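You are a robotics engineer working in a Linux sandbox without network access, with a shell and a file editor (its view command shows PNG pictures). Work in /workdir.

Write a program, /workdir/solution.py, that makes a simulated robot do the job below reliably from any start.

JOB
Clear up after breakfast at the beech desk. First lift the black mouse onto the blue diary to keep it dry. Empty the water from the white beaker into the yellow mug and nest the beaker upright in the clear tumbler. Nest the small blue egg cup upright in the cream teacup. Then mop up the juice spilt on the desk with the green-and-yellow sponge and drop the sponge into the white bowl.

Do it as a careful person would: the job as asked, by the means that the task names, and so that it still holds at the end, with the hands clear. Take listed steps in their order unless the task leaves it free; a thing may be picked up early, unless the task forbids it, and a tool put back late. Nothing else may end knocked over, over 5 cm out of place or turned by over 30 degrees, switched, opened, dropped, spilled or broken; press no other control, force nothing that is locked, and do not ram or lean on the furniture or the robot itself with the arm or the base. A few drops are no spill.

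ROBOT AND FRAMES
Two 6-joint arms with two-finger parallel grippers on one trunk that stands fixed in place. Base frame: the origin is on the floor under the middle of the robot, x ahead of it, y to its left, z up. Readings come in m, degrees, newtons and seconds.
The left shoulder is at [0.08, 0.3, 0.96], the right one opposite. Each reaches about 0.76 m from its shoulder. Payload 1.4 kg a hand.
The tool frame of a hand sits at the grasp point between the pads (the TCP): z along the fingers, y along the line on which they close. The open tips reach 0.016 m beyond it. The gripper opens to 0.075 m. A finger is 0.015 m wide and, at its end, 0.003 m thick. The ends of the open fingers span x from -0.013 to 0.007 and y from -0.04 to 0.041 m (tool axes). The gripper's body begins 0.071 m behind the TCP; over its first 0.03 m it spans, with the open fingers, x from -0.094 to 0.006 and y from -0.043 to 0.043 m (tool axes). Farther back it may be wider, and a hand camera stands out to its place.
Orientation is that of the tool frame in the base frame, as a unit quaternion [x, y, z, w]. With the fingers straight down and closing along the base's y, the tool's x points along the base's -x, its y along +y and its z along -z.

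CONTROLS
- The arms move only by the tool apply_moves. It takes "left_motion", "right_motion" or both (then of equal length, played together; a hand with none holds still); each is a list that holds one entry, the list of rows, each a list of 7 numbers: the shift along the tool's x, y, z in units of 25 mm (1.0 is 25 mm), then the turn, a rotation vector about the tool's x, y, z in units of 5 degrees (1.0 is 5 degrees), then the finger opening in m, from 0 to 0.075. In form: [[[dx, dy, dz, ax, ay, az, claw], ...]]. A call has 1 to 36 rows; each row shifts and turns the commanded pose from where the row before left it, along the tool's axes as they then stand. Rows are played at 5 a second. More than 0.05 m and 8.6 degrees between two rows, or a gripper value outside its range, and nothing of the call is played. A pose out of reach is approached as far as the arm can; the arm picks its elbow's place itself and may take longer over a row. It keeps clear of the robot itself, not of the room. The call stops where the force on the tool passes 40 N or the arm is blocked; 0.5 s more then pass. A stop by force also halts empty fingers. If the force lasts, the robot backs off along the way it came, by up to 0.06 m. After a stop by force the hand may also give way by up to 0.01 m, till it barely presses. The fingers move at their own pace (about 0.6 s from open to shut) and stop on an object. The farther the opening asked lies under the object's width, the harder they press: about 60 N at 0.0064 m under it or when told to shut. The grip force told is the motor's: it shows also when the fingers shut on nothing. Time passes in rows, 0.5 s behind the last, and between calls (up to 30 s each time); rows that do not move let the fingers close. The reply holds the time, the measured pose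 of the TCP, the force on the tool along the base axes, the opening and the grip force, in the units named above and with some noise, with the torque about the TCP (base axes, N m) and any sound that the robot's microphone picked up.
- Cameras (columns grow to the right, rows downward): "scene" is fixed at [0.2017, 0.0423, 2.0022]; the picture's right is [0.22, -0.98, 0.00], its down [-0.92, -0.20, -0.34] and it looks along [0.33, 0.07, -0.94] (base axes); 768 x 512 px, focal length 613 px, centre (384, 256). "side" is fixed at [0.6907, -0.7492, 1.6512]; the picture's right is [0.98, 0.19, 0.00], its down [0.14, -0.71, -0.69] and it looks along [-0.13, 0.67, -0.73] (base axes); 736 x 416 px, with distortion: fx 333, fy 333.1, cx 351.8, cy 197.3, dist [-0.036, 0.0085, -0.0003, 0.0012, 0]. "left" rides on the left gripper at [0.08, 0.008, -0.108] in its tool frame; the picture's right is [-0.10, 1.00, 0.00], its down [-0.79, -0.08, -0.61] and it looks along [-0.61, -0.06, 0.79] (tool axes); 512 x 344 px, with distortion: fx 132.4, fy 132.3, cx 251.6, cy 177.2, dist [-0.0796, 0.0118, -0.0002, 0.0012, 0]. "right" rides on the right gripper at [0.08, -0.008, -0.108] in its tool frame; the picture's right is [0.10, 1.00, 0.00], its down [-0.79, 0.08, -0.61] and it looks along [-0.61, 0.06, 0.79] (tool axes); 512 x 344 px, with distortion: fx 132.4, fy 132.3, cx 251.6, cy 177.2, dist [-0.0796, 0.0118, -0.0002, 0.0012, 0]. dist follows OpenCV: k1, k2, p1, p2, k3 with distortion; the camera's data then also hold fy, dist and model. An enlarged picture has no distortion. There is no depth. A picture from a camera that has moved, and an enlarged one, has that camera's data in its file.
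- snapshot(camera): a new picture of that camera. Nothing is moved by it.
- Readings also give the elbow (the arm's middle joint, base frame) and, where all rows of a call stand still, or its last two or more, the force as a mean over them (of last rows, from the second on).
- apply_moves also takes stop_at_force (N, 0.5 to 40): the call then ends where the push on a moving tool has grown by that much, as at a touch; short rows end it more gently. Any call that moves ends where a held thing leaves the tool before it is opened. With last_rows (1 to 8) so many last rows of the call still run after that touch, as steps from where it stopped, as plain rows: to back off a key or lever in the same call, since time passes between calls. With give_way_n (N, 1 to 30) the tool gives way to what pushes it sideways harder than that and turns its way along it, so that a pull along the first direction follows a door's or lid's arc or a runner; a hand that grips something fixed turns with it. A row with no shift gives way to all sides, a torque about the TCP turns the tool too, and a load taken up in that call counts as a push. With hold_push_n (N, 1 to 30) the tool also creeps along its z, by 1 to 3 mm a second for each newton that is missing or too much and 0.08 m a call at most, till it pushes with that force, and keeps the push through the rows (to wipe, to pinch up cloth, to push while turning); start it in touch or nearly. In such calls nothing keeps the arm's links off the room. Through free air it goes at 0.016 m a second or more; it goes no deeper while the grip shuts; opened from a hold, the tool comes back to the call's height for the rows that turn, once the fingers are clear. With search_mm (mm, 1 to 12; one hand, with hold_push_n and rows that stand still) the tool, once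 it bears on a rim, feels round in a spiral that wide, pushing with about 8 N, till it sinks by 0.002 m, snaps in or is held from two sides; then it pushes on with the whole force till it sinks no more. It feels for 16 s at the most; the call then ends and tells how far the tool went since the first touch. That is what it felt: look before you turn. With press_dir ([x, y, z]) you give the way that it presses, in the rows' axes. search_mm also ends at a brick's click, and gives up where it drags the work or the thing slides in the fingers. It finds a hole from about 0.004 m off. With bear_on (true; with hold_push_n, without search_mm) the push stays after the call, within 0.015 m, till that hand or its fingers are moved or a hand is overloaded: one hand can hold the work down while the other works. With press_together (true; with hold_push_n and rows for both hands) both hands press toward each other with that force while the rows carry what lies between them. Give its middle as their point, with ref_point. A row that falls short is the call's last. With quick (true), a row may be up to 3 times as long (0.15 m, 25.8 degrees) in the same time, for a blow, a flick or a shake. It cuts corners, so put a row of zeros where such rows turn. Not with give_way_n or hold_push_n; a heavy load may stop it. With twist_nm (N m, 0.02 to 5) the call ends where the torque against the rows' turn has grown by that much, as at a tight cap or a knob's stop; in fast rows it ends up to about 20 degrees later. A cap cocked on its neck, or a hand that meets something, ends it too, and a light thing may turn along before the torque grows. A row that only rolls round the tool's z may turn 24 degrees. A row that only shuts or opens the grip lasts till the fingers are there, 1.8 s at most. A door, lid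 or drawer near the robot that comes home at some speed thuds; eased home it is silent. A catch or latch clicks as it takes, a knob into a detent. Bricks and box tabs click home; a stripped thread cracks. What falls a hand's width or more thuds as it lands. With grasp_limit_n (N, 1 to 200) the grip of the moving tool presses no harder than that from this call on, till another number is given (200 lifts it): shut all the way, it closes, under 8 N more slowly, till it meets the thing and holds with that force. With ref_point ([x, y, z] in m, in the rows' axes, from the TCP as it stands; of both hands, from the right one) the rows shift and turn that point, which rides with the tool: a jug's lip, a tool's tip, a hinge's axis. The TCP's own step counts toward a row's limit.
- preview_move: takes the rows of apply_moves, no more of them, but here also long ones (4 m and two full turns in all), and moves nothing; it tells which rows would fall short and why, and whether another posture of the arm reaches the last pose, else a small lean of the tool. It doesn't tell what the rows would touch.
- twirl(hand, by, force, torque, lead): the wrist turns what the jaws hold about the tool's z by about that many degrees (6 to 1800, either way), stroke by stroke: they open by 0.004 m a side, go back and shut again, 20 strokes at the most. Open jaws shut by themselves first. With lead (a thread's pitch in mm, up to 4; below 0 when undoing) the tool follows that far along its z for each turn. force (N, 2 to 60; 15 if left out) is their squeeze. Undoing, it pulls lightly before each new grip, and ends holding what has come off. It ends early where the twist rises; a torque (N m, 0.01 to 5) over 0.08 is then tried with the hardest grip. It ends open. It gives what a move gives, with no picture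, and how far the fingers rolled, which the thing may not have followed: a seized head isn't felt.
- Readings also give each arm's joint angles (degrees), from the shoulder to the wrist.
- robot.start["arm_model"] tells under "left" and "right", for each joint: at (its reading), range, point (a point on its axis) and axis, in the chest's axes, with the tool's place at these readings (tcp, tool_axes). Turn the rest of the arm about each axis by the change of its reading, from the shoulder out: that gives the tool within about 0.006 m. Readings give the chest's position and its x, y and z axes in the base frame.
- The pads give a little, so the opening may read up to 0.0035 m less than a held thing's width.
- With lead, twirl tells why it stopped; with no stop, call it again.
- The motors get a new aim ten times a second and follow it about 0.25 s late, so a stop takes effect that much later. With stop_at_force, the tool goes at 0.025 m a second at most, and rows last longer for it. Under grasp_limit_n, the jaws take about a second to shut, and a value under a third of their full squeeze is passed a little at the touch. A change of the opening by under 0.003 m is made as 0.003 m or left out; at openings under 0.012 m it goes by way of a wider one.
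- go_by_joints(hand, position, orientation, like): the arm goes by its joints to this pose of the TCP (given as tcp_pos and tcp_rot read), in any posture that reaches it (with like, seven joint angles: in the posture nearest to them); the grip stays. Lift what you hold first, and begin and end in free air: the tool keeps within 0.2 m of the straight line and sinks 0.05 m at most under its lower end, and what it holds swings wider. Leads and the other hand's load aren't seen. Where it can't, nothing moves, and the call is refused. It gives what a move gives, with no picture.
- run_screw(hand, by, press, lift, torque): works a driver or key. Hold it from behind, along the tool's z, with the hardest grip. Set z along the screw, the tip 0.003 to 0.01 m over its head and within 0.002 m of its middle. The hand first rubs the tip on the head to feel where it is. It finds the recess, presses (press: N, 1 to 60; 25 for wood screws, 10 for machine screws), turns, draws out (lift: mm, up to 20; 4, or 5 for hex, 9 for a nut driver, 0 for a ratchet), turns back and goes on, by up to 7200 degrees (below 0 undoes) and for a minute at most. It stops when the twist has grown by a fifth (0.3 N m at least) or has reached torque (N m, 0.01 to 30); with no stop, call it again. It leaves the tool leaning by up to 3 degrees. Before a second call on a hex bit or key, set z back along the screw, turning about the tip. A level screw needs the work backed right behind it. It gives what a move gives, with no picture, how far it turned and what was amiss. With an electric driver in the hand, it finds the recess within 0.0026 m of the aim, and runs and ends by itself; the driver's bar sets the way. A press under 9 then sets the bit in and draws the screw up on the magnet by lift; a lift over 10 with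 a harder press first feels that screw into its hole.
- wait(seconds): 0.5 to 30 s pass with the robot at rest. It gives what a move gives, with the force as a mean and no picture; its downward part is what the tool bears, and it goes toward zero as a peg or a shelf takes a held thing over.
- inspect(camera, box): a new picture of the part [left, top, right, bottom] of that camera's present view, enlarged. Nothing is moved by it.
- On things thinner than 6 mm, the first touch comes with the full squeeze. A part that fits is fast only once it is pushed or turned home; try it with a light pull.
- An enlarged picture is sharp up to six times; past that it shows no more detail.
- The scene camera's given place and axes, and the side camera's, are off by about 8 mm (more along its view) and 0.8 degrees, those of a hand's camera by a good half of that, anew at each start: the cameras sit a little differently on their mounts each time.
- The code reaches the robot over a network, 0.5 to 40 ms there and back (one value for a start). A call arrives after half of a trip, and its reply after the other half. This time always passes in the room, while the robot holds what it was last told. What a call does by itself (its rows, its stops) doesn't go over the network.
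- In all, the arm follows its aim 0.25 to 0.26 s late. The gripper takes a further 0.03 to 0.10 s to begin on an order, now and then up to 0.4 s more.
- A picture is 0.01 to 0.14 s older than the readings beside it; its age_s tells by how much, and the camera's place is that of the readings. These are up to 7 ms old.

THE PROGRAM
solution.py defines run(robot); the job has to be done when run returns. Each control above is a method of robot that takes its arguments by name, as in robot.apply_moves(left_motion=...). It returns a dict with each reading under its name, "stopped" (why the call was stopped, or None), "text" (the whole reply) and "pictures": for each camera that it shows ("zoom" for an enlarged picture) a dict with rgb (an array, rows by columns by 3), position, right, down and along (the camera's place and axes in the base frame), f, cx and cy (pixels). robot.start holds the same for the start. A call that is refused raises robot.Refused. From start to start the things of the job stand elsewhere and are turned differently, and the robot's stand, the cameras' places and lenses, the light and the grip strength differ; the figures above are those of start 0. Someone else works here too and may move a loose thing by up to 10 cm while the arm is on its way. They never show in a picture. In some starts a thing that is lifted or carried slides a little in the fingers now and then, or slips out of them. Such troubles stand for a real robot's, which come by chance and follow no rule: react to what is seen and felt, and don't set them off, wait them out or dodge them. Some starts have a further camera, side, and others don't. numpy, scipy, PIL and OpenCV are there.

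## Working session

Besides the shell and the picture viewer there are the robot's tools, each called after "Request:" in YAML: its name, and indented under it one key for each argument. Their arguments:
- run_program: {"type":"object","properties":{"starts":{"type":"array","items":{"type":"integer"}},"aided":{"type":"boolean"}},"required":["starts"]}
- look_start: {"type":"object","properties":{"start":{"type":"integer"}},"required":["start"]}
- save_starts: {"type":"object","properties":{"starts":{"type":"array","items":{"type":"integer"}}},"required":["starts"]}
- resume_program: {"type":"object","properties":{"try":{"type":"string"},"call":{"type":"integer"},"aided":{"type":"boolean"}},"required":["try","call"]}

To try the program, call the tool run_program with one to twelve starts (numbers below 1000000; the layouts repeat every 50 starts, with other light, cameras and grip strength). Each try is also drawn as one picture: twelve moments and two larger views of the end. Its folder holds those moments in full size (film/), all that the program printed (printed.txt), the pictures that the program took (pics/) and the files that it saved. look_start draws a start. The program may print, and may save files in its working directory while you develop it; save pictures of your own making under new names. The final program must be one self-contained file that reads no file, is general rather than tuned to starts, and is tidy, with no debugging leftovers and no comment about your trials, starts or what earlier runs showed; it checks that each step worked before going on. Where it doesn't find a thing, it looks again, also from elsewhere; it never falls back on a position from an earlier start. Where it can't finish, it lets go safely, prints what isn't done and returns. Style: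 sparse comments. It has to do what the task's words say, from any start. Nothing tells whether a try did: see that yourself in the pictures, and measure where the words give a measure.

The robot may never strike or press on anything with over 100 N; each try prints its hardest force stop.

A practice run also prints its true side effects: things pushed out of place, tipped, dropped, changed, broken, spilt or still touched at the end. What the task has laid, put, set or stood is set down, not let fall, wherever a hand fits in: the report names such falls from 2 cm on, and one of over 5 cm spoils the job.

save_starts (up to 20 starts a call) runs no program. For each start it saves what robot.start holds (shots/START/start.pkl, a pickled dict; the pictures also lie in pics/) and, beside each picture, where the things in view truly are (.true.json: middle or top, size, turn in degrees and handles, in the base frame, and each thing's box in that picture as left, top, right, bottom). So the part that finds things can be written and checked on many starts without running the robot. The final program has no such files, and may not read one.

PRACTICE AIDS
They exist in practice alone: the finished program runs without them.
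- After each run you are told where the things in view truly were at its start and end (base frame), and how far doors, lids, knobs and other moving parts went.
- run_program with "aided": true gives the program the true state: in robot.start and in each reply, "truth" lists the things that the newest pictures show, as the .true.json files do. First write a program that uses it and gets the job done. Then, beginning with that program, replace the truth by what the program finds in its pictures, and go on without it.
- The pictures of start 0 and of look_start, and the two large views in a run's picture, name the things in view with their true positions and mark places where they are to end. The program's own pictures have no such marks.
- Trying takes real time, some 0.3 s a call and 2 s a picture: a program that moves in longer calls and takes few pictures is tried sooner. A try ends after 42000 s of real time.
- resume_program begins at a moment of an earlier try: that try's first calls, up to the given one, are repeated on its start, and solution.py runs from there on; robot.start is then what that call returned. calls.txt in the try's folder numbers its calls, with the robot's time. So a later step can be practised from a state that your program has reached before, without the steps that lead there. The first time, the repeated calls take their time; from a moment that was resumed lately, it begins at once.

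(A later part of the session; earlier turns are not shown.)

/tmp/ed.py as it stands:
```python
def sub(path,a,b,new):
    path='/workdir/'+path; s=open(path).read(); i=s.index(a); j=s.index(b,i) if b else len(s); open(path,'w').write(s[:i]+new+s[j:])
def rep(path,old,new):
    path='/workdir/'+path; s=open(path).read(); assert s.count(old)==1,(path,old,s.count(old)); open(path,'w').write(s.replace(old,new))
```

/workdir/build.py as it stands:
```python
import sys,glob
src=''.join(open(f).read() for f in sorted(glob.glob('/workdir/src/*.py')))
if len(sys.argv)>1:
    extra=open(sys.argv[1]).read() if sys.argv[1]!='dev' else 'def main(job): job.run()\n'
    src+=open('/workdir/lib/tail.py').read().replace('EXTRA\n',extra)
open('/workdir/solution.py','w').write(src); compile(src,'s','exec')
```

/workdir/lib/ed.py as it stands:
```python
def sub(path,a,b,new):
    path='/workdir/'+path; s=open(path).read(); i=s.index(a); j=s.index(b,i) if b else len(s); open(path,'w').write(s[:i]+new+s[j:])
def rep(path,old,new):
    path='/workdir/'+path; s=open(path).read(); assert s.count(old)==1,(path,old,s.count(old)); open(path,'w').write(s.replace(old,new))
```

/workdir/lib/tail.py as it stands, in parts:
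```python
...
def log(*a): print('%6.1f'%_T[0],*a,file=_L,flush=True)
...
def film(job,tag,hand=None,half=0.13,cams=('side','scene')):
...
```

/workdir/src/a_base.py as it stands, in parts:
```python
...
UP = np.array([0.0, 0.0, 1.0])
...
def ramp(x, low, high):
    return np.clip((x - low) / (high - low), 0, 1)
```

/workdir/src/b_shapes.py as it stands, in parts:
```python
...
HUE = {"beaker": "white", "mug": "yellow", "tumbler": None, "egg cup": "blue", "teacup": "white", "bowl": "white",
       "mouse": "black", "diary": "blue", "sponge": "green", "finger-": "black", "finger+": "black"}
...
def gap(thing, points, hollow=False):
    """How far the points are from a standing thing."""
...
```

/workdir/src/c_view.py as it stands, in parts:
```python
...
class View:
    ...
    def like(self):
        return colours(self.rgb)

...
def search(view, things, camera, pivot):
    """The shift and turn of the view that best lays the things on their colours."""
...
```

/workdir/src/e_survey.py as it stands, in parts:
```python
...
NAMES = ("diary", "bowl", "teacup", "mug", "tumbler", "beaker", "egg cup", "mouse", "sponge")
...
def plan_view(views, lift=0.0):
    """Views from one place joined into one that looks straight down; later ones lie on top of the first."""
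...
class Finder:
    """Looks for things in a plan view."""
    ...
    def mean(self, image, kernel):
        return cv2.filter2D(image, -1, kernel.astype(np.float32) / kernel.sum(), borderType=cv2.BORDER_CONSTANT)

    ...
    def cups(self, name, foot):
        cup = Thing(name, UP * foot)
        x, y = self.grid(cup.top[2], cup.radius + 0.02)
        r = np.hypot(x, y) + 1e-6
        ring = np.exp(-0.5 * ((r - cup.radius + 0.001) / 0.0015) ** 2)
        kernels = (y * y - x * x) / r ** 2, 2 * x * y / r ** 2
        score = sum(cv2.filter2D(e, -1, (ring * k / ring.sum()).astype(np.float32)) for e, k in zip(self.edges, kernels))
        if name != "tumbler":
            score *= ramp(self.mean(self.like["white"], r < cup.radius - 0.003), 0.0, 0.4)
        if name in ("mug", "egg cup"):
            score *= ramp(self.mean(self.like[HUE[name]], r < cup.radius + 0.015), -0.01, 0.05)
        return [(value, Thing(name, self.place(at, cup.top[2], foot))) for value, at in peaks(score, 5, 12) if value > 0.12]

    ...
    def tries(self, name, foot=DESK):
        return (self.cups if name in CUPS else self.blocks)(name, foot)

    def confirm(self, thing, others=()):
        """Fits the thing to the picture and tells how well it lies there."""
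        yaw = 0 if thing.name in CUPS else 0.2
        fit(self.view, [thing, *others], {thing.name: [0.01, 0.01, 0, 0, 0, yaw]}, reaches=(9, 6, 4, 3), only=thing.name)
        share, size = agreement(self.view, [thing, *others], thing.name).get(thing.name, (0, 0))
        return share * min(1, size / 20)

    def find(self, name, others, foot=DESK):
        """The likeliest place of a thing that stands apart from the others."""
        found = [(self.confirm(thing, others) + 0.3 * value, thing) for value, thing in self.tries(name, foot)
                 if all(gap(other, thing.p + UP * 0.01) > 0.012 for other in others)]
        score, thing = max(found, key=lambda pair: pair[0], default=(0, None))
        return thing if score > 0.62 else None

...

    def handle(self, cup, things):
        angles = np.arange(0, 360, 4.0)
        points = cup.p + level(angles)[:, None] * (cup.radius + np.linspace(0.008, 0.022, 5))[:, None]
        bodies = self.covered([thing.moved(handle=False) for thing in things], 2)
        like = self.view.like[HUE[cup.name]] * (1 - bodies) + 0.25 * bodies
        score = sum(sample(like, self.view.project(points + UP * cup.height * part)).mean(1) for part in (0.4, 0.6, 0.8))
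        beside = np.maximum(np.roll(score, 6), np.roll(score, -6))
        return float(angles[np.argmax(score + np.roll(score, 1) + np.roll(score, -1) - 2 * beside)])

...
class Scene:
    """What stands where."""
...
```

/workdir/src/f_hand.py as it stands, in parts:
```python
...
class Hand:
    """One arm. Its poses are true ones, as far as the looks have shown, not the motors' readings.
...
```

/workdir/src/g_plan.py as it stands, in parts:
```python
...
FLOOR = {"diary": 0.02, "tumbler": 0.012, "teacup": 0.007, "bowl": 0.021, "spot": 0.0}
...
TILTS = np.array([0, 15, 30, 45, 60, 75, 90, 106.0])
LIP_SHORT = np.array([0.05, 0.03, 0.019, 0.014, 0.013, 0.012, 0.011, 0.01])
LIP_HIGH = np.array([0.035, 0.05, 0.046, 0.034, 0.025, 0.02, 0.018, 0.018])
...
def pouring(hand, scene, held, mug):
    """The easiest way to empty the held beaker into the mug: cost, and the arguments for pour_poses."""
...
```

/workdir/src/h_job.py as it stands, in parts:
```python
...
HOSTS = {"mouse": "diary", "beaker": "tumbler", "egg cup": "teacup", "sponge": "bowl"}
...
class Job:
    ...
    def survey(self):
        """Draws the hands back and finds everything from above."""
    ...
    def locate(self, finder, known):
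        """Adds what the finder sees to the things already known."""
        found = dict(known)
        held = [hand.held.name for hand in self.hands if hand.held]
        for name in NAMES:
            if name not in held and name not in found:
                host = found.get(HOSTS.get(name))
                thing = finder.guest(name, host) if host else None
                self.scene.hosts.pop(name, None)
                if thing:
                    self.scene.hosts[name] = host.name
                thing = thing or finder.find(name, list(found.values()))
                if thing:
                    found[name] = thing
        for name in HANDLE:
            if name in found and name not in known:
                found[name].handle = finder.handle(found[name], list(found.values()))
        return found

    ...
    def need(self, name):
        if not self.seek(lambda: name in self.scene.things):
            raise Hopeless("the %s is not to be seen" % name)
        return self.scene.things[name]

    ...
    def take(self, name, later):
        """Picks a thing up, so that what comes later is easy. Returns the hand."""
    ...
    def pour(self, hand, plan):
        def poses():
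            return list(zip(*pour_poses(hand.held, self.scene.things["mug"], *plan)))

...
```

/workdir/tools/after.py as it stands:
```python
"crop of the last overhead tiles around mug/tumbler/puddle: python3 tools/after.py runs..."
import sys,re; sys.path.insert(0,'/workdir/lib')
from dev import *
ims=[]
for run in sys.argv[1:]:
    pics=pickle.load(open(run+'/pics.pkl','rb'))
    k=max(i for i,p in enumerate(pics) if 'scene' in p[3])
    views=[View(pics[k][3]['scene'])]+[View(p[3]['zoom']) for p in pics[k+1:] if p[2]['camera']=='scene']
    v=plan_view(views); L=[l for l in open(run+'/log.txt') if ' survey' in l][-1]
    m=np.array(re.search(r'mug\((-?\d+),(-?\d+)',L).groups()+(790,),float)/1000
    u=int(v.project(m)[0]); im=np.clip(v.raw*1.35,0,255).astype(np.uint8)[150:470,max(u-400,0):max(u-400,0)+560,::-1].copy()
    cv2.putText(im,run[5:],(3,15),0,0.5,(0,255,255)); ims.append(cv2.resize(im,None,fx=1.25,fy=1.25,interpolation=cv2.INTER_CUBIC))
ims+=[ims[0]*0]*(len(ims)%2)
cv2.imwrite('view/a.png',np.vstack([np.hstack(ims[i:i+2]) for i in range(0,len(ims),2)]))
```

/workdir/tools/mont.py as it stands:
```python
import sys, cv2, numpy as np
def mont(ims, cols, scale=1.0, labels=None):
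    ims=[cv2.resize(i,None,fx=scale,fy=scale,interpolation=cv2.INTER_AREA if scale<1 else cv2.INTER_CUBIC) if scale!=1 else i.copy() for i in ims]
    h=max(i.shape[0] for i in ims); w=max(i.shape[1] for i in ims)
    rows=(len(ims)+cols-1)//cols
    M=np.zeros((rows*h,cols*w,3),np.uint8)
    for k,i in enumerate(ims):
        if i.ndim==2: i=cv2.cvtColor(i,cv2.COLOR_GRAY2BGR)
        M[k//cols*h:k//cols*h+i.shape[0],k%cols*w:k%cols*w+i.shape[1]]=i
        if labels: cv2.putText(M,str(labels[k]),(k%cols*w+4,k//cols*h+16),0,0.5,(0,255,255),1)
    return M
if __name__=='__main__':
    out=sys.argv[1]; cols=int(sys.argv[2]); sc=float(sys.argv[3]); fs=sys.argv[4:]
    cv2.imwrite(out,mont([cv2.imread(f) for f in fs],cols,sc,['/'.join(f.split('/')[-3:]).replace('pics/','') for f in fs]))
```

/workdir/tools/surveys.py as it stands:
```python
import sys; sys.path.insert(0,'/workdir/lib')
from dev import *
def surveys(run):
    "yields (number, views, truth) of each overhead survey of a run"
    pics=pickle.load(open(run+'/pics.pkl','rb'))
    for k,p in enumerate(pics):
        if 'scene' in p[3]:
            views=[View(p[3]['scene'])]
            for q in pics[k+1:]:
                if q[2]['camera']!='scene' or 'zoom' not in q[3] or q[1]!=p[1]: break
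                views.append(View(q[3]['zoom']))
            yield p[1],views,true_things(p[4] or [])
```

```bash
cd /workdir; export OMP_NUM_THREADS=1; python3 - <<'E'
import sys; sys.path.insert(0,'/workdir/lib')
from ed import *
rep('src/e_survey.py','''            score *= ramp(self.mean(self.like[HUE[name]], r < cup.radius + 0.015), -0.01, 0.05)
''','''            coloured = ramp(self.mean(self.like[HUE[name]], r < cup.radius + 0.015), -0.01, 0.05)
            # Seen from right above, a cup shows none of its colour.
            score *= np.maximum(coloured, 0.7 * ramp(score, 0.72, 0.84))
''')
sub('src/e_survey.py','    def find(self','    def handle(self','''    def find(self, name, others, to_beat=0.0):
        """The likeliest place of a thing that stands on the desk, apart from the others."""
        found = [(self.confirm(thing, others) + 0.3 * value, thing) for value, thing in self.tries(name)
                 if value > to_beat and all(gap(other, thing.p + UP * 0.01) > 0.012 for other in others)]
        score, thing = max(found, key=lambda pair: pair[0], default=(0, None))
        return thing if score > 0.62 else None

    def guest(self, name, host):
        """How plainly the thing stands on or in its host, and the thing there."""
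        for value, thing in self.tries(name, host.p[2] + FLOOR[host.name]) if host else ():
            x, y, _ = np.abs((thing.p - host.p) @ host.R)
            inside = x < 0.08 and y < 0.035 if host.name == "diary" else np.hypot(x, y) < host.radius - 0.6 * thing.radius
            if inside and value > 0.3:
                return value, thing
        return 0.0, None

''')
rep('src/h_job.py','''                host = found.get(HOSTS.get(name))
                thing = finder.guest(name, host) if host else None
                self.scene.hosts.pop(name, None)
                if thing:
                    self.scene.hosts[name] = host.name
                thing = thing or finder.find(name, list(found.values()))
                if thing:
                    found[name] = thing
''','''                value, guest = finder.guest(name, found.get(HOSTS.get(name)))
                thing = finder.find(name, list(found.values()), value) or guest
                self.scene.hosts.pop(name, None)
                if thing:
                    found[name] = thing
                    if thing is guest:
                        self.scene.hosts[name] = HOSTS[name]
''')
E
cat > tools/relocate.py <<'E'
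import sys; sys.path.insert(0,'/workdir/tools')
from surveys import *
for run in sys.argv[1:]:
    s=run[5:]
    for n,views,T in surveys(run):
        F=Finder(plan_view(views)); J=Job.__new__(Job); J.hands=[]; J.scene=Scene(); th=J.locate(F,{})
        d=np.array([(th[k].p-T[k].p)[:2] for k in th if k in T]); d-=np.median(d,0)
        s+=' | %d %s%s %.0f'%(n,''.join(h[0] for h in J.scene.hosts),''.join(' -'+k[:3] for k in NAMES if k not in th),np.abs(d).max()*1000)
    print(s,flush=True)
E
ls -d runs/011* | xargs -P 2 -n 1 python3 tools/relocate.py
cat > exp/e5.py <<'E'
def main(job):
    import re
    global LIP_SHORT,LIP_HIGH
    v=None
    seed=job.robot.start['left_tcp_pos']; log(os.getcwd(),sys.argv)
    m=re.search(r'start(\d+)',os.getcwd()); v=int(m[1])//50 if m else 0
    speed=(0.04,0.075,0.04,0.06)[v]
    if v in(1,2): LIP_SHORT=np.array([0.05,0.032,0.022,0.022,0.022,0.021,0.02,0.018]); LIP_HIGH=np.array([0.035,0.05,0.042,0.028,0.02,0.014,0.011,0.01])
    if v==3: LIP_SHORT=np.array([0.05,0.03,0.017,0.008,0.003,0.002,0.002,0.002]); LIP_HIGH=np.array([0.035,0.05,0.048,0.04,0.028,0.018,0.012,0.01])
    log('variant',v); print('variant',v)
    mv=Hand.move
    def move(h,*poses,**k):
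        if k.get('speed')==0.075 and len(poses)==6:
            mv(h,*poses[:3],speed=speed); film(job,'60',job.scene.things['mug'].top,0.1); mv(h,*poses[3:],speed=speed); film(job,'106',job.scene.things['mug'].top,0.1)
        else: mv(h,*poses,**k)
    Hand.move=move
    job.survey(); hand=job.take('beaker',job.effort)
    cost,plan=pouring(hand,job.scene,hand.held,job.need('mug')); log(cost,plan); job.pour(hand,plan); job.survey()
E
python3 build.py exp/e5.py
```

```text
011_start3 | 1  8 | 12 m 14 | 26 bm 14 | 36 bem 14 | 48 bem -spo 12 | 52 bems 14
011_start12 | 1  8 | 15 m 8 | 29 bm 8 | 34 bm 8 | 46 bem 8 | 48 bem 8 | 50 bem 8 | 60 bem -spo 7 | 64 bems 8
011_start5 | 1  4 | 12 m 6 | 25 bm 7 | 35 bem 7 | 44 bem -spo 7 | 48 bems 7
011_start9 | 1  2 | 7  2 | 16 m 2 | 29 bm 4 | 39 bem 4 | 48 bem -spo 3 | 52 bems 4
```

Request:
run_program:
  starts: [9,59,109,159]
  aided: true

```text
start 9: the program ran to its end; ended at 71 s after 54 calls; force stops 0; side effects: tape water cup is still touched; picture: runs/014_start9/film.png
truly, at the start (base frame, m): computer mouse middle [0.63, -0.404, 0.81], turned 173.0 degrees; diary middle [0.525, -0.537, 0.8], turned 2.0 degrees; tape water cup middle [0.665, -0.049, 0.835], turned -93.0 degrees; mug middle [0.55, -0.07, 0.837], turned 34.0 degrees; tumbler middle [0.52, 0.076, 0.836], turned -170.0 degrees; egg cup middle [0.512, -0.393, 0.821], turned -168.0 degrees; teacup middle [0.545, -0.254, 0.821], turned -156.0 degrees; sponge middle [0.676, 0.224, 0.806]; cereal bowl middle [0.641, 0.468, 0.824], turned -94.0 degrees; amplifier middle [0.634, 0.54, 0.696], turned -90.0 degrees; memory stick dock middle [0.76, 0.43, 0.802], turned -90.0 degrees; desk pedestal first drawer middle [0.619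, 0.522, 0.579], slid to 0.0 (shut 0.0, open 0.296); keyboard key y middle [0.768, 0.066, 0.817], slid to -0.0 (shut 0.0, open 0.002)
truly, at the end (base frame, m): computer mouse middle [0.63, -0.404, 0.81], turned 173.0 degrees; diary middle [0.525, -0.537, 0.8], turned 2.0 degrees; tape water cup middle [0.356, -0.318, 0.934], turned -137.0 degrees; mug middle [0.55, -0.07, 0.837], turned 34.0 degrees; tumbler middle [0.52, 0.076, 0.836], turned -170.0 degrees; egg cup middle [0.512, -0.393, 0.821], turned -168.0 degrees; teacup middle [0.545, -0.254, 0.821], turned -156.0 degrees; sponge middle [0.676, 0.224, 0.806]; cereal bowl middle [0.641, 0.468, 0.824], turned -94.0 degrees; keyboard minus key middle [0.751, -0.283, 0.82], slid to -0.0 (shut 0.0, open 0.002); keyboard plus key middle [0.751, -0.243, 0.82], slid to -0.0 (shut 0.0, open 0.002); audio lead middle [0.726, -0.451, 0.792]
truly, parts that move: desk pedestal first drawer slides from 0 (shut) to 296 (open) mm: 0 at the start, 0 to 0 on the way, 0 at the end; keyboard key y slides from 0 (shut) to 2 (open) mm: -0 at the start, -0 to -0 on the way, -0 at the end; keyboard key x slides from 0 (shut) to 2 (open) mm: -0 at the start, -0 to -0 on the way, -0 at the end; keyboard key a slides from 0 (shut) to 2 (open) mm: -0 at the start, -0 to -0 on the way, -0 at the end; keyboard key c slides from 0 (shut) to 2 (open) mm: -0 at the start, -0 to -0 on the way, -0 at the end; keyboard key s slides from 0 (shut) to 2 (open) mm: -0 at the start, -0 to -0 on the way, -0 at the end; keyboard minus key slides from 0 (shut) to 2 (open) mm: -0 at the start, -0 to -0 on the way, -0 at the end; keyboard plus key slides from 0 (shut) to 2 (open) mm: -0 at the start, -0 to -0 on the way, -0 at the end
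variant 0
sim 71 real 999

start 59: the program ran to its end; ended at 68 s after 56 calls; force stops 0; side effects: tape water cup is still touched; picture: runs/014_start59/film.png
truly, at the start (base frame, m): computer mouse middle [0.63, -0.404, 0.81], turned 173.0 degrees; diary middle [0.525, -0.537, 0.8], turned 2.0 degrees; tape water cup middle [0.665, -0.049, 0.835], turned -93.0 degrees; mug middle [0.55, -0.07, 0.837], turned 34.0 degrees; tumbler middle [0.52, 0.076, 0.836], turned -170.0 degrees; egg cup middle [0.512, -0.393, 0.821], turned -168.0 degrees; teacup middle [0.545, -0.254, 0.821], turned -156.0 degrees; sponge middle [0.676, 0.224, 0.806]; cereal bowl middle [0.641, 0.468, 0.824], turned -94.0 degrees; amplifier middle [0.634, 0.54, 0.696], turned -90.0 degrees; memory stick dock middle [0.76, 0.43, 0.802], turned -90.0 degrees; desk pedestal first drawer middle [0.619, 0.522, 0.579], slid to 0.0 (shut 0.0, open 0.296); keyboard key y middle [0.768, 0.066, 0.817], slid to -0.0 (shut 0.0, open 0.002)
truly, at the end (base frame, m): computer mouse middle [0.63, -0.404, 0.81], turned 173.0 degrees; diary middle [0.525, -0.537, 0.8], turned 2.0 degrees; tape water cup middle [0.342, -0.313, 0.929], turned -136.0 degrees; mug middle [0.55, -0.07, 0.837], turned 34.0 degrees; tumbler middle [0.52, 0.076, 0.836], turned -170.0 degrees; egg cup middle [0.512, -0.393, 0.821], turned -168.0 degrees; teacup middle [0.545, -0.254, 0.821], turned -156.0 degrees; sponge middle [0.676, 0.224, 0.806]; cereal bowl middle [0.641, 0.468, 0.824], turned -94.0 degrees; keyboard minus key middle [0.751, -0.283, 0.82], slid to -0.0 (shut 0.0, open 0.002); keyboard plus key middle [0.751, -0.243, 0.82], slid to -0.0 (shut 0.0, open 0.002); audio lead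 middle [0.726, -0.451, 0.792]
truly, parts that move: desk pedestal first drawer slides from 0 (shut) to 296 (open) mm: 0 at the start, 0 to 0 on the way, 0 at the end; keyboard key y slides from 0 (shut) to 2 (open) mm: -0 at the start, -0 to -0 on the way, -0 at the end; keyboard key x slides from 0 (shut) to 2 (open) mm: -0 at the start, -0 to -0 on the way, -0 at the end; keyboard key a slides from 0 (shut) to 2 (open) mm: -0 at the start, -0 to -0 on the way, -0 at the end; keyboard key c slides from 0 (shut) to 2 (open) mm: -0 at the start, -0 to -0 on the way, -0 at the end; keyboard key s slides from 0 (shut) to 2 (open) mm: -0 at the start, -0 to -0 on the way, -0 at the end; keyboard minus key slides from 0 (shut) to 2 (open) mm: -0 at the start, -0 to -0 on the way, -0 at the end; keyboard plus key slides from 0 (shut) to 2 (open) mm: -0 at the start, -0 to -0 on the way, -0 at the end
variant 1
sim 68 real 793

start 109: the program ran to its end; ended at 72 s after 56 calls; force stops 0; side effects: tape water cup is still touched; picture: runs/014_start109/film.png
truly, at the start (base frame, m): computer mouse middle [0.63, -0.404, 0.81], turned 173.0 degrees; diary middle [0.525, -0.537, 0.8], turned 2.0 degrees; tape water cup middle [0.665, -0.049, 0.835], turned -93.0 degrees; mug middle [0.55, -0.07, 0.837], turned 34.0 degrees; tumbler middle [0.52, 0.076, 0.836], turned -170.0 degrees; egg cup middle [0.512, -0.393, 0.821], turned -168.0 degrees; teacup middle [0.545, -0.254, 0.821], turned -156.0 degrees; sponge middle [0.676, 0.224, 0.806]; cereal bowl middle [0.641, 0.468, 0.824], turned -94.0 degrees; amplifier middle [0.634, 0.54, 0.696], turned -90.0 degrees; memory stick dock middle [0.76, 0.43, 0.802], turned -90.0 degrees; desk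 pedestal first drawer middle [0.619, 0.522, 0.579], slid to 0.0 (shut 0.0, open 0.296); keyboard key y middle [0.768, 0.066, 0.817], slid to -0.0 (shut 0.0, open 0.002)
truly, at the end (base frame, m): computer mouse middle [0.63, -0.404, 0.81], turned 173.0 degrees; diary middle [0.525, -0.537, 0.8], turned 2.0 degrees; tape water cup middle [0.346, -0.302, 0.935], turned -135.0 degrees; mug middle [0.55, -0.07, 0.837], turned 34.0 degrees; tumbler middle [0.52, 0.076, 0.836], turned -170.0 degrees; egg cup middle [0.512, -0.393, 0.821], turned -168.0 degrees; teacup middle [0.545, -0.254, 0.821], turned -156.0 degrees; sponge middle [0.676, 0.224, 0.806]; cereal bowl middle [0.641, 0.468, 0.824], turned -94.0 degrees; keyboard minus key middle [0.751, -0.283, 0.82], slid to -0.0 (shut 0.0, open 0.002); keyboard plus key middle [0.751, -0.243, 0.82], slid to -0.0 (shut 0.0, open 0.002); audio lead middle [0.726, -0.451, 0.792]
truly, parts that move: desk pedestal first drawer slides from 0 (shut) to 296 (open) mm: 0 at the start, 0 to 0 on the way, 0 at the end; keyboard key y slides from 0 (shut) to 2 (open) mm: -0 at the start, -0 to -0 on the way, -0 at the end; keyboard key x slides from 0 (shut) to 2 (open) mm: -0 at the start, -0 to -0 on the way, -0 at the end; keyboard key a slides from 0 (shut) to 2 (open) mm: -0 at the start, -0 to -0 on the way, -0 at the end; keyboard key c slides from 0 (shut) to 2 (open) mm: -0 at the start, -0 to -0 on the way, -0 at the end; keyboard key s slides from 0 (shut) to 2 (open) mm: -0 at the start, -0 to -0 on the way, -0 at the end; keyboard minus key slides from 0 (shut) to 2 (open) mm: -0 at the start, -0 to -0 on the way, -0 at the end; keyboard plus key slides from 0 (shut) to 2 (open) mm: -0 at the start, -0 to -0 on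 the way, -0 at the end
variant 2
sim 72 real 943

start 159: the program ran to its end; ended at 70 s after 54 calls; force stops 0; side effects: tape water cup is still touched; picture: runs/014_start159/film.png
truly, at the start (base frame, m): computer mouse middle [0.63, -0.404, 0.81], turned 173.0 degrees; diary middle [0.525, -0.537, 0.8], turned 2.0 degrees; tape water cup middle [0.665, -0.049, 0.835], turned -93.0 degrees; mug middle [0.55, -0.07, 0.837], turned 34.0 degrees; tumbler middle [0.52, 0.076, 0.836], turned -170.0 degrees; egg cup middle [0.512, -0.393, 0.821], turned -168.0 degrees; teacup middle [0.545, -0.254, 0.821], turned -156.0 degrees; sponge middle [0.676, 0.224, 0.806]; cereal bowl middle [0.641, 0.468, 0.824], turned -94.0 degrees; amplifier middle [0.634, 0.54, 0.696], turned -90.0 degrees; memory stick dock middle [0.76, 0.43, 0.802], turned -90.0 degrees; desk pedestal first drawer middle [0.619, 0.522, 0.579], slid to 0.0 (shut 0.0, open 0.296); keyboard key y middle [0.768, 0.066, 0.817], slid to -0.0 (shut 0.0, open 0.002)
truly, at the end (base frame, m): computer mouse middle [0.63, -0.404, 0.81], turned 173.0 degrees; diary middle [0.525, -0.537, 0.8], turned 2.0 degrees; tape water cup middle [0.36, -0.325, 0.932], turned -138.0 degrees; mug middle [0.55, -0.07, 0.837], turned 34.0 degrees; tumbler middle [0.52, 0.076, 0.836], turned -170.0 degrees; egg cup middle [0.512, -0.393, 0.821], turned -168.0 degrees; teacup middle [0.545, -0.254, 0.821], turned -156.0 degrees; sponge middle [0.676, 0.224, 0.806]; cereal bowl middle [0.641, 0.468, 0.824], turned -94.0 degrees; keyboard minus key middle [0.751, -0.283, 0.82], slid to -0.0 (shut 0.0, open 0.002); audio lead middle [0.726, -0.451, 0.792]; keyboard plus key middle [0.751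, -0.243, 0.82], slid to -0.0 (shut 0.0, open 0.002); keyboard right key middle [0.779, -0.283, 0.82], slid to -0.0 (shut 0.0, open 0.002)
truly, parts that move: desk pedestal first drawer slides from 0 (shut) to 296 (open) mm: 0 at the start, 0 to 0 on the way, 0 at the end; keyboard key y slides from 0 (shut) to 2 (open) mm: -0 at the start, -0 to -0 on the way, -0 at the end; keyboard key x slides from 0 (shut) to 2 (open) mm: -0 at the start, -0 to -0 on the way, -0 at the end; keyboard key a slides from 0 (shut) to 2 (open) mm: -0 at the start, -0 to -0 on the way, -0 at the end; keyboard key c slides from 0 (shut) to 2 (open) mm: -0 at the start, -0 to -0 on the way, -0 at the end; keyboard key s slides from 0 (shut) to 2 (open) mm: -0 at the start, -0 to -0 on the way, -0 at the end; keyboard minus key slides from 0 (shut) to 2 (open) mm: -0 at the start, -0 to -0 on the way, -0 at the end; keyboard plus key slides from 0 (shut) to 2 (open) mm: -0 at the start, -0 to -0 on the way, -0 at the end
variant 3
sim 70 real 856
```

```bash
cd /workdir; export OMP_NUM_THREADS=1; sed -i 's/\[150:470,max(u-400,0):max(u-400,0)+560,::-1\]/[130:450,max(u-340,0):max(u-340,0)+560,::-1]/' tools/after.py; python3 tools/after.py runs/014_start{9,59,109,159}; ls runs/014_start*/film_*; python3 tools/mont.py view/b.png 4 0.5 runs/014_start{9,59,109,159}/film_{60,106}_scene.jpg; sed -n '/== pour/,$p' runs/014_start109/log.txt | cut -c1-160
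```

```text
runs/014_start109/film_106_scene.jpg
runs/014_start109/film_106_side.jpg
runs/014_start109/film_60_scene.jpg
runs/014_start109/film_60_side.jpg
runs/014_start159/film_106_scene.jpg
runs/014_start159/film_106_side.jpg
runs/014_start159/film_60_scene.jpg
runs/014_start159/film_60_side.jpg
runs/014_start59/film_106_scene.jpg
runs/014_start59/film_106_side.jpg
runs/014_start59/film_60_scene.jpg
runs/014_start59/film_60_side.jpg
runs/014_start9/film_106_scene.jpg
runs/014_start9/film_106_side.jpg
runs/014_start9/film_60_scene.jpg
runs/014_start9/film_60_side.jpg
  35.3 == pour right 
  41.2   move r 2 [ 453.1  -53.1 1010. ] [ 0.  60.9  0.2] err [ 0.9 -0.4  5.4] 1.0 F [-1.4 -2.1 -3.3]
  41.2 look008 r d[ 1.1  1.8 -2. ] r[-0.5  0.2 -0. ] f[-0.1  0.6] held[-1.5  0.1 81.5][-0.1 -0.1  0.3] w62.7 bea:0.98/62 mug:0.98/46 tea:0.67/52 spo:0.76/30 mou
  43.6   move r 1 [486.8 -31.6 911.5] [ 0.1 60.8 -0.1] err [ 0.8 -2.3  3.1] 0.8 F [-0.7  0.6  0.9]
  43.6 look009 r d[-0.8 -0.3 -0.7] r[0.  0.1 0.3] f[ 1.2 -0.2] held[-1.8 -0.  81.2][ 0.   0.1 -0. ] w62.7 bea:1.00/60 mug:1.00/48 tea:0.65/52 spo:0.69/29 bow:0.
  44.9   move r 1 [487.7 -31.9 911.2] [ 0.1 60.9 -0.1] err [-0.2 -1.2  1.1] 0.5 F [-3.4 -3.2 -2.2]
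  44.9 look010 r d[ 0.1 -0.1 -0.3] r[-0.1  0.   0.1] f[ 0.5 -0.2] held[-2.1 -0.1 81.3][0.  0.1 0. ] w62.7 bea:1.00/61 mug:0.98/48 tea:0.64/51 spo:0.69/29 bow:0.
  46.9   move r 1 [498.8 -45.2 935.3] [-0.9 51.2 11.4] err [ 0.  -1.4  1.9] 0.2 F [ 3.3  3.5 -3. ]
  46.9 look011 r d[-0.5 -0.3  0.7] r[ 0.   0.5 -0.1] f[-1.5 -0.1] held[-2.4 -0.2 81.3][-0.   0.1  0. ] w62.7 bea:1.00/61 mug:0.96/48 tea:0.66/50 spo:0.42/30 bow
  54.2   move r 3 [510.  -60.9 929.7] [-19.   13.2  41.5] err [ 1.8 -1.8  1.4] 0.9 F [-4.2 -0.2 -1. ]
  61.7   move r 3 [528.8 -83.3 945.7] [-68.1 -52.8  47.5] err [ 7.4  3.6 10.9] 3.1 F [-4.1  0.3  1.9]
  63.8 look012 r d[ 0.  -0.9  2.2] r[ 0.1 -0.3  0.2] held[-2.5 -0.9 81.8][-0.1  0.5  0.2] w62.2 bea:0.97/61 mug:1.00/21 tum:1.00/27
  67.8   move r 7 [486.  -33.1 911.8] [ 0.1 61.6 -0.3] err [-3.4  0.5 -0.5] 1.1 F [ 1.5 -0.2  1.4]
  71.7   move r 3 [ 350. -320.  970.] [ 0.  60.6 -0.1] err [-1.1  0.2  0.1] 1.0 F [-1.4  1.7  3.5]
  71.7 survey013 [] wet 831 missing ['beaker'] dia(531,-555,4) bow(646,453) tea(562,-265) mug(541,-95) tum(527,61) egg(519,-410) mou(637,-421,83) spo(682,210,14
  71.7 {'apply_moves': [22, 847], 'snapshots': [2, 4], 'inspects': [18, 44], 'inspectl': [2, 4], 'inspectr': [11, 17], 'wait': [1, 14]}
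```

View /workdir/view/a.png

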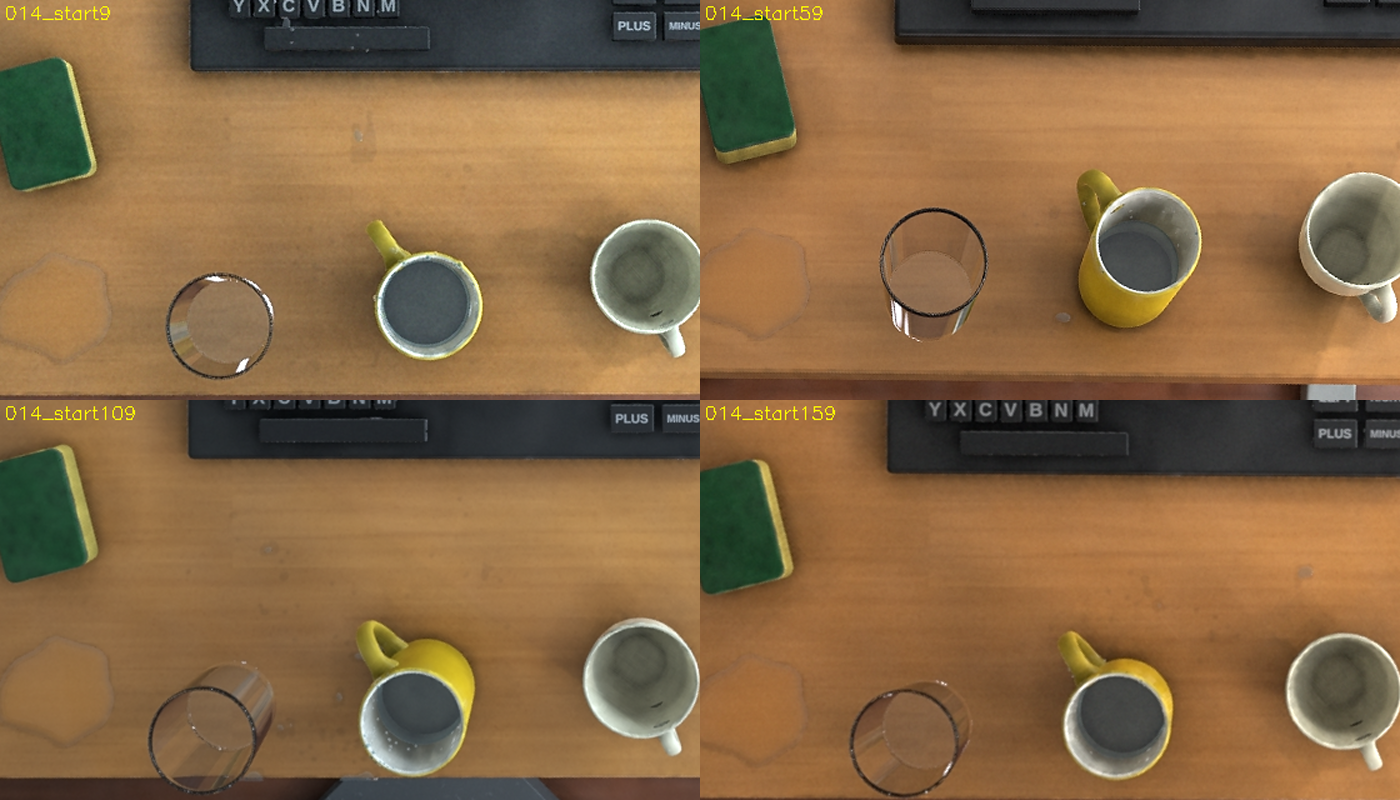

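View /workdir/view/b.png

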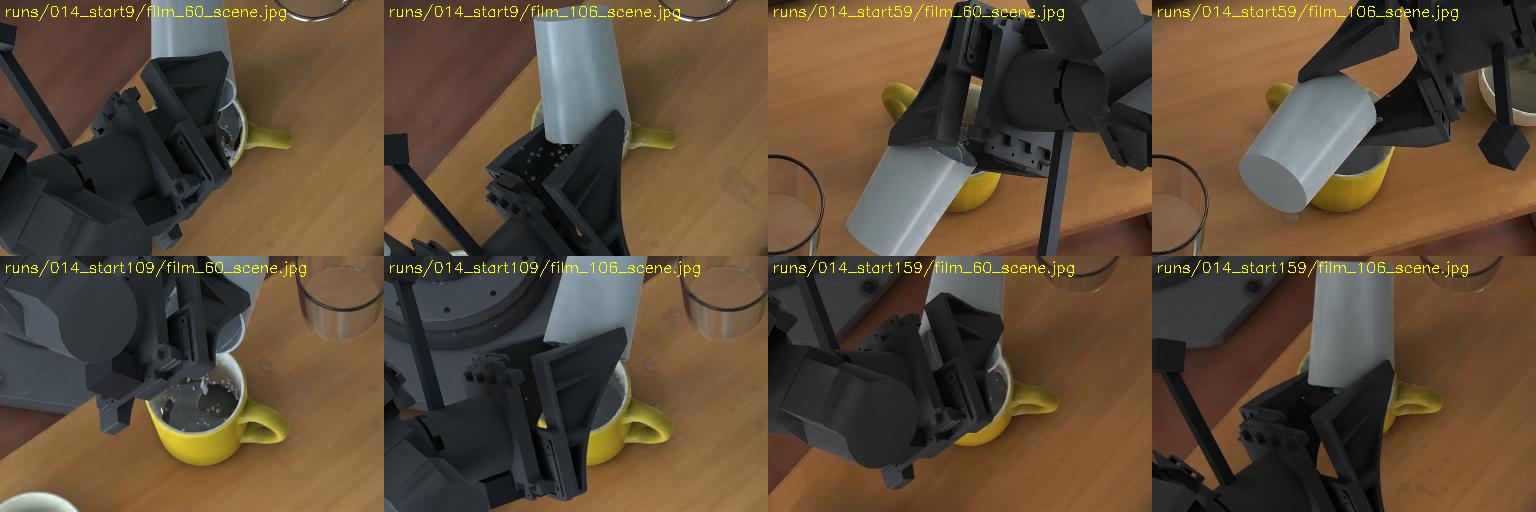

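```bash
cd /workdir; python3 - <<'E'
import sys; sys.path.insert(0,'/workdir/lib')
from ed import *
sub('src/g_plan.py','LIP_SHORT =','LIPS =','''LIP_SHORT = np.array([0.052, 0.032, 0.02, 0.016, 0.015, 0.014, 0.013, 0.012])
LIP_HIGH = np.array([0.035, 0.05, 0.045, 0.031, 0.022, 0.016, 0.013, 0.012])
''')
E
cat > tools/brief.sh <<'E'
for r in "$@"; do echo "--- $r"; awk '/==|!!|SOUND|Error|Traceback/{sub(/^ +/,""); printf "%s; ", substr($0,1,70)} /grip . 0.0/{printf "w%s; ",$6} / survey/{match($0,/wet [A-Za-z0-9]+ missing \[[^]]*\]/); s=substr($0,RSTART,RLENGTH); sub(/ missing \[\]/,"",s); printf "[%s %s]\n",$2,s}' $r/log.txt | sed 's/== //g; s/survey/s/'; done
E
python3 build.py dev
```

```text
(no output)
```

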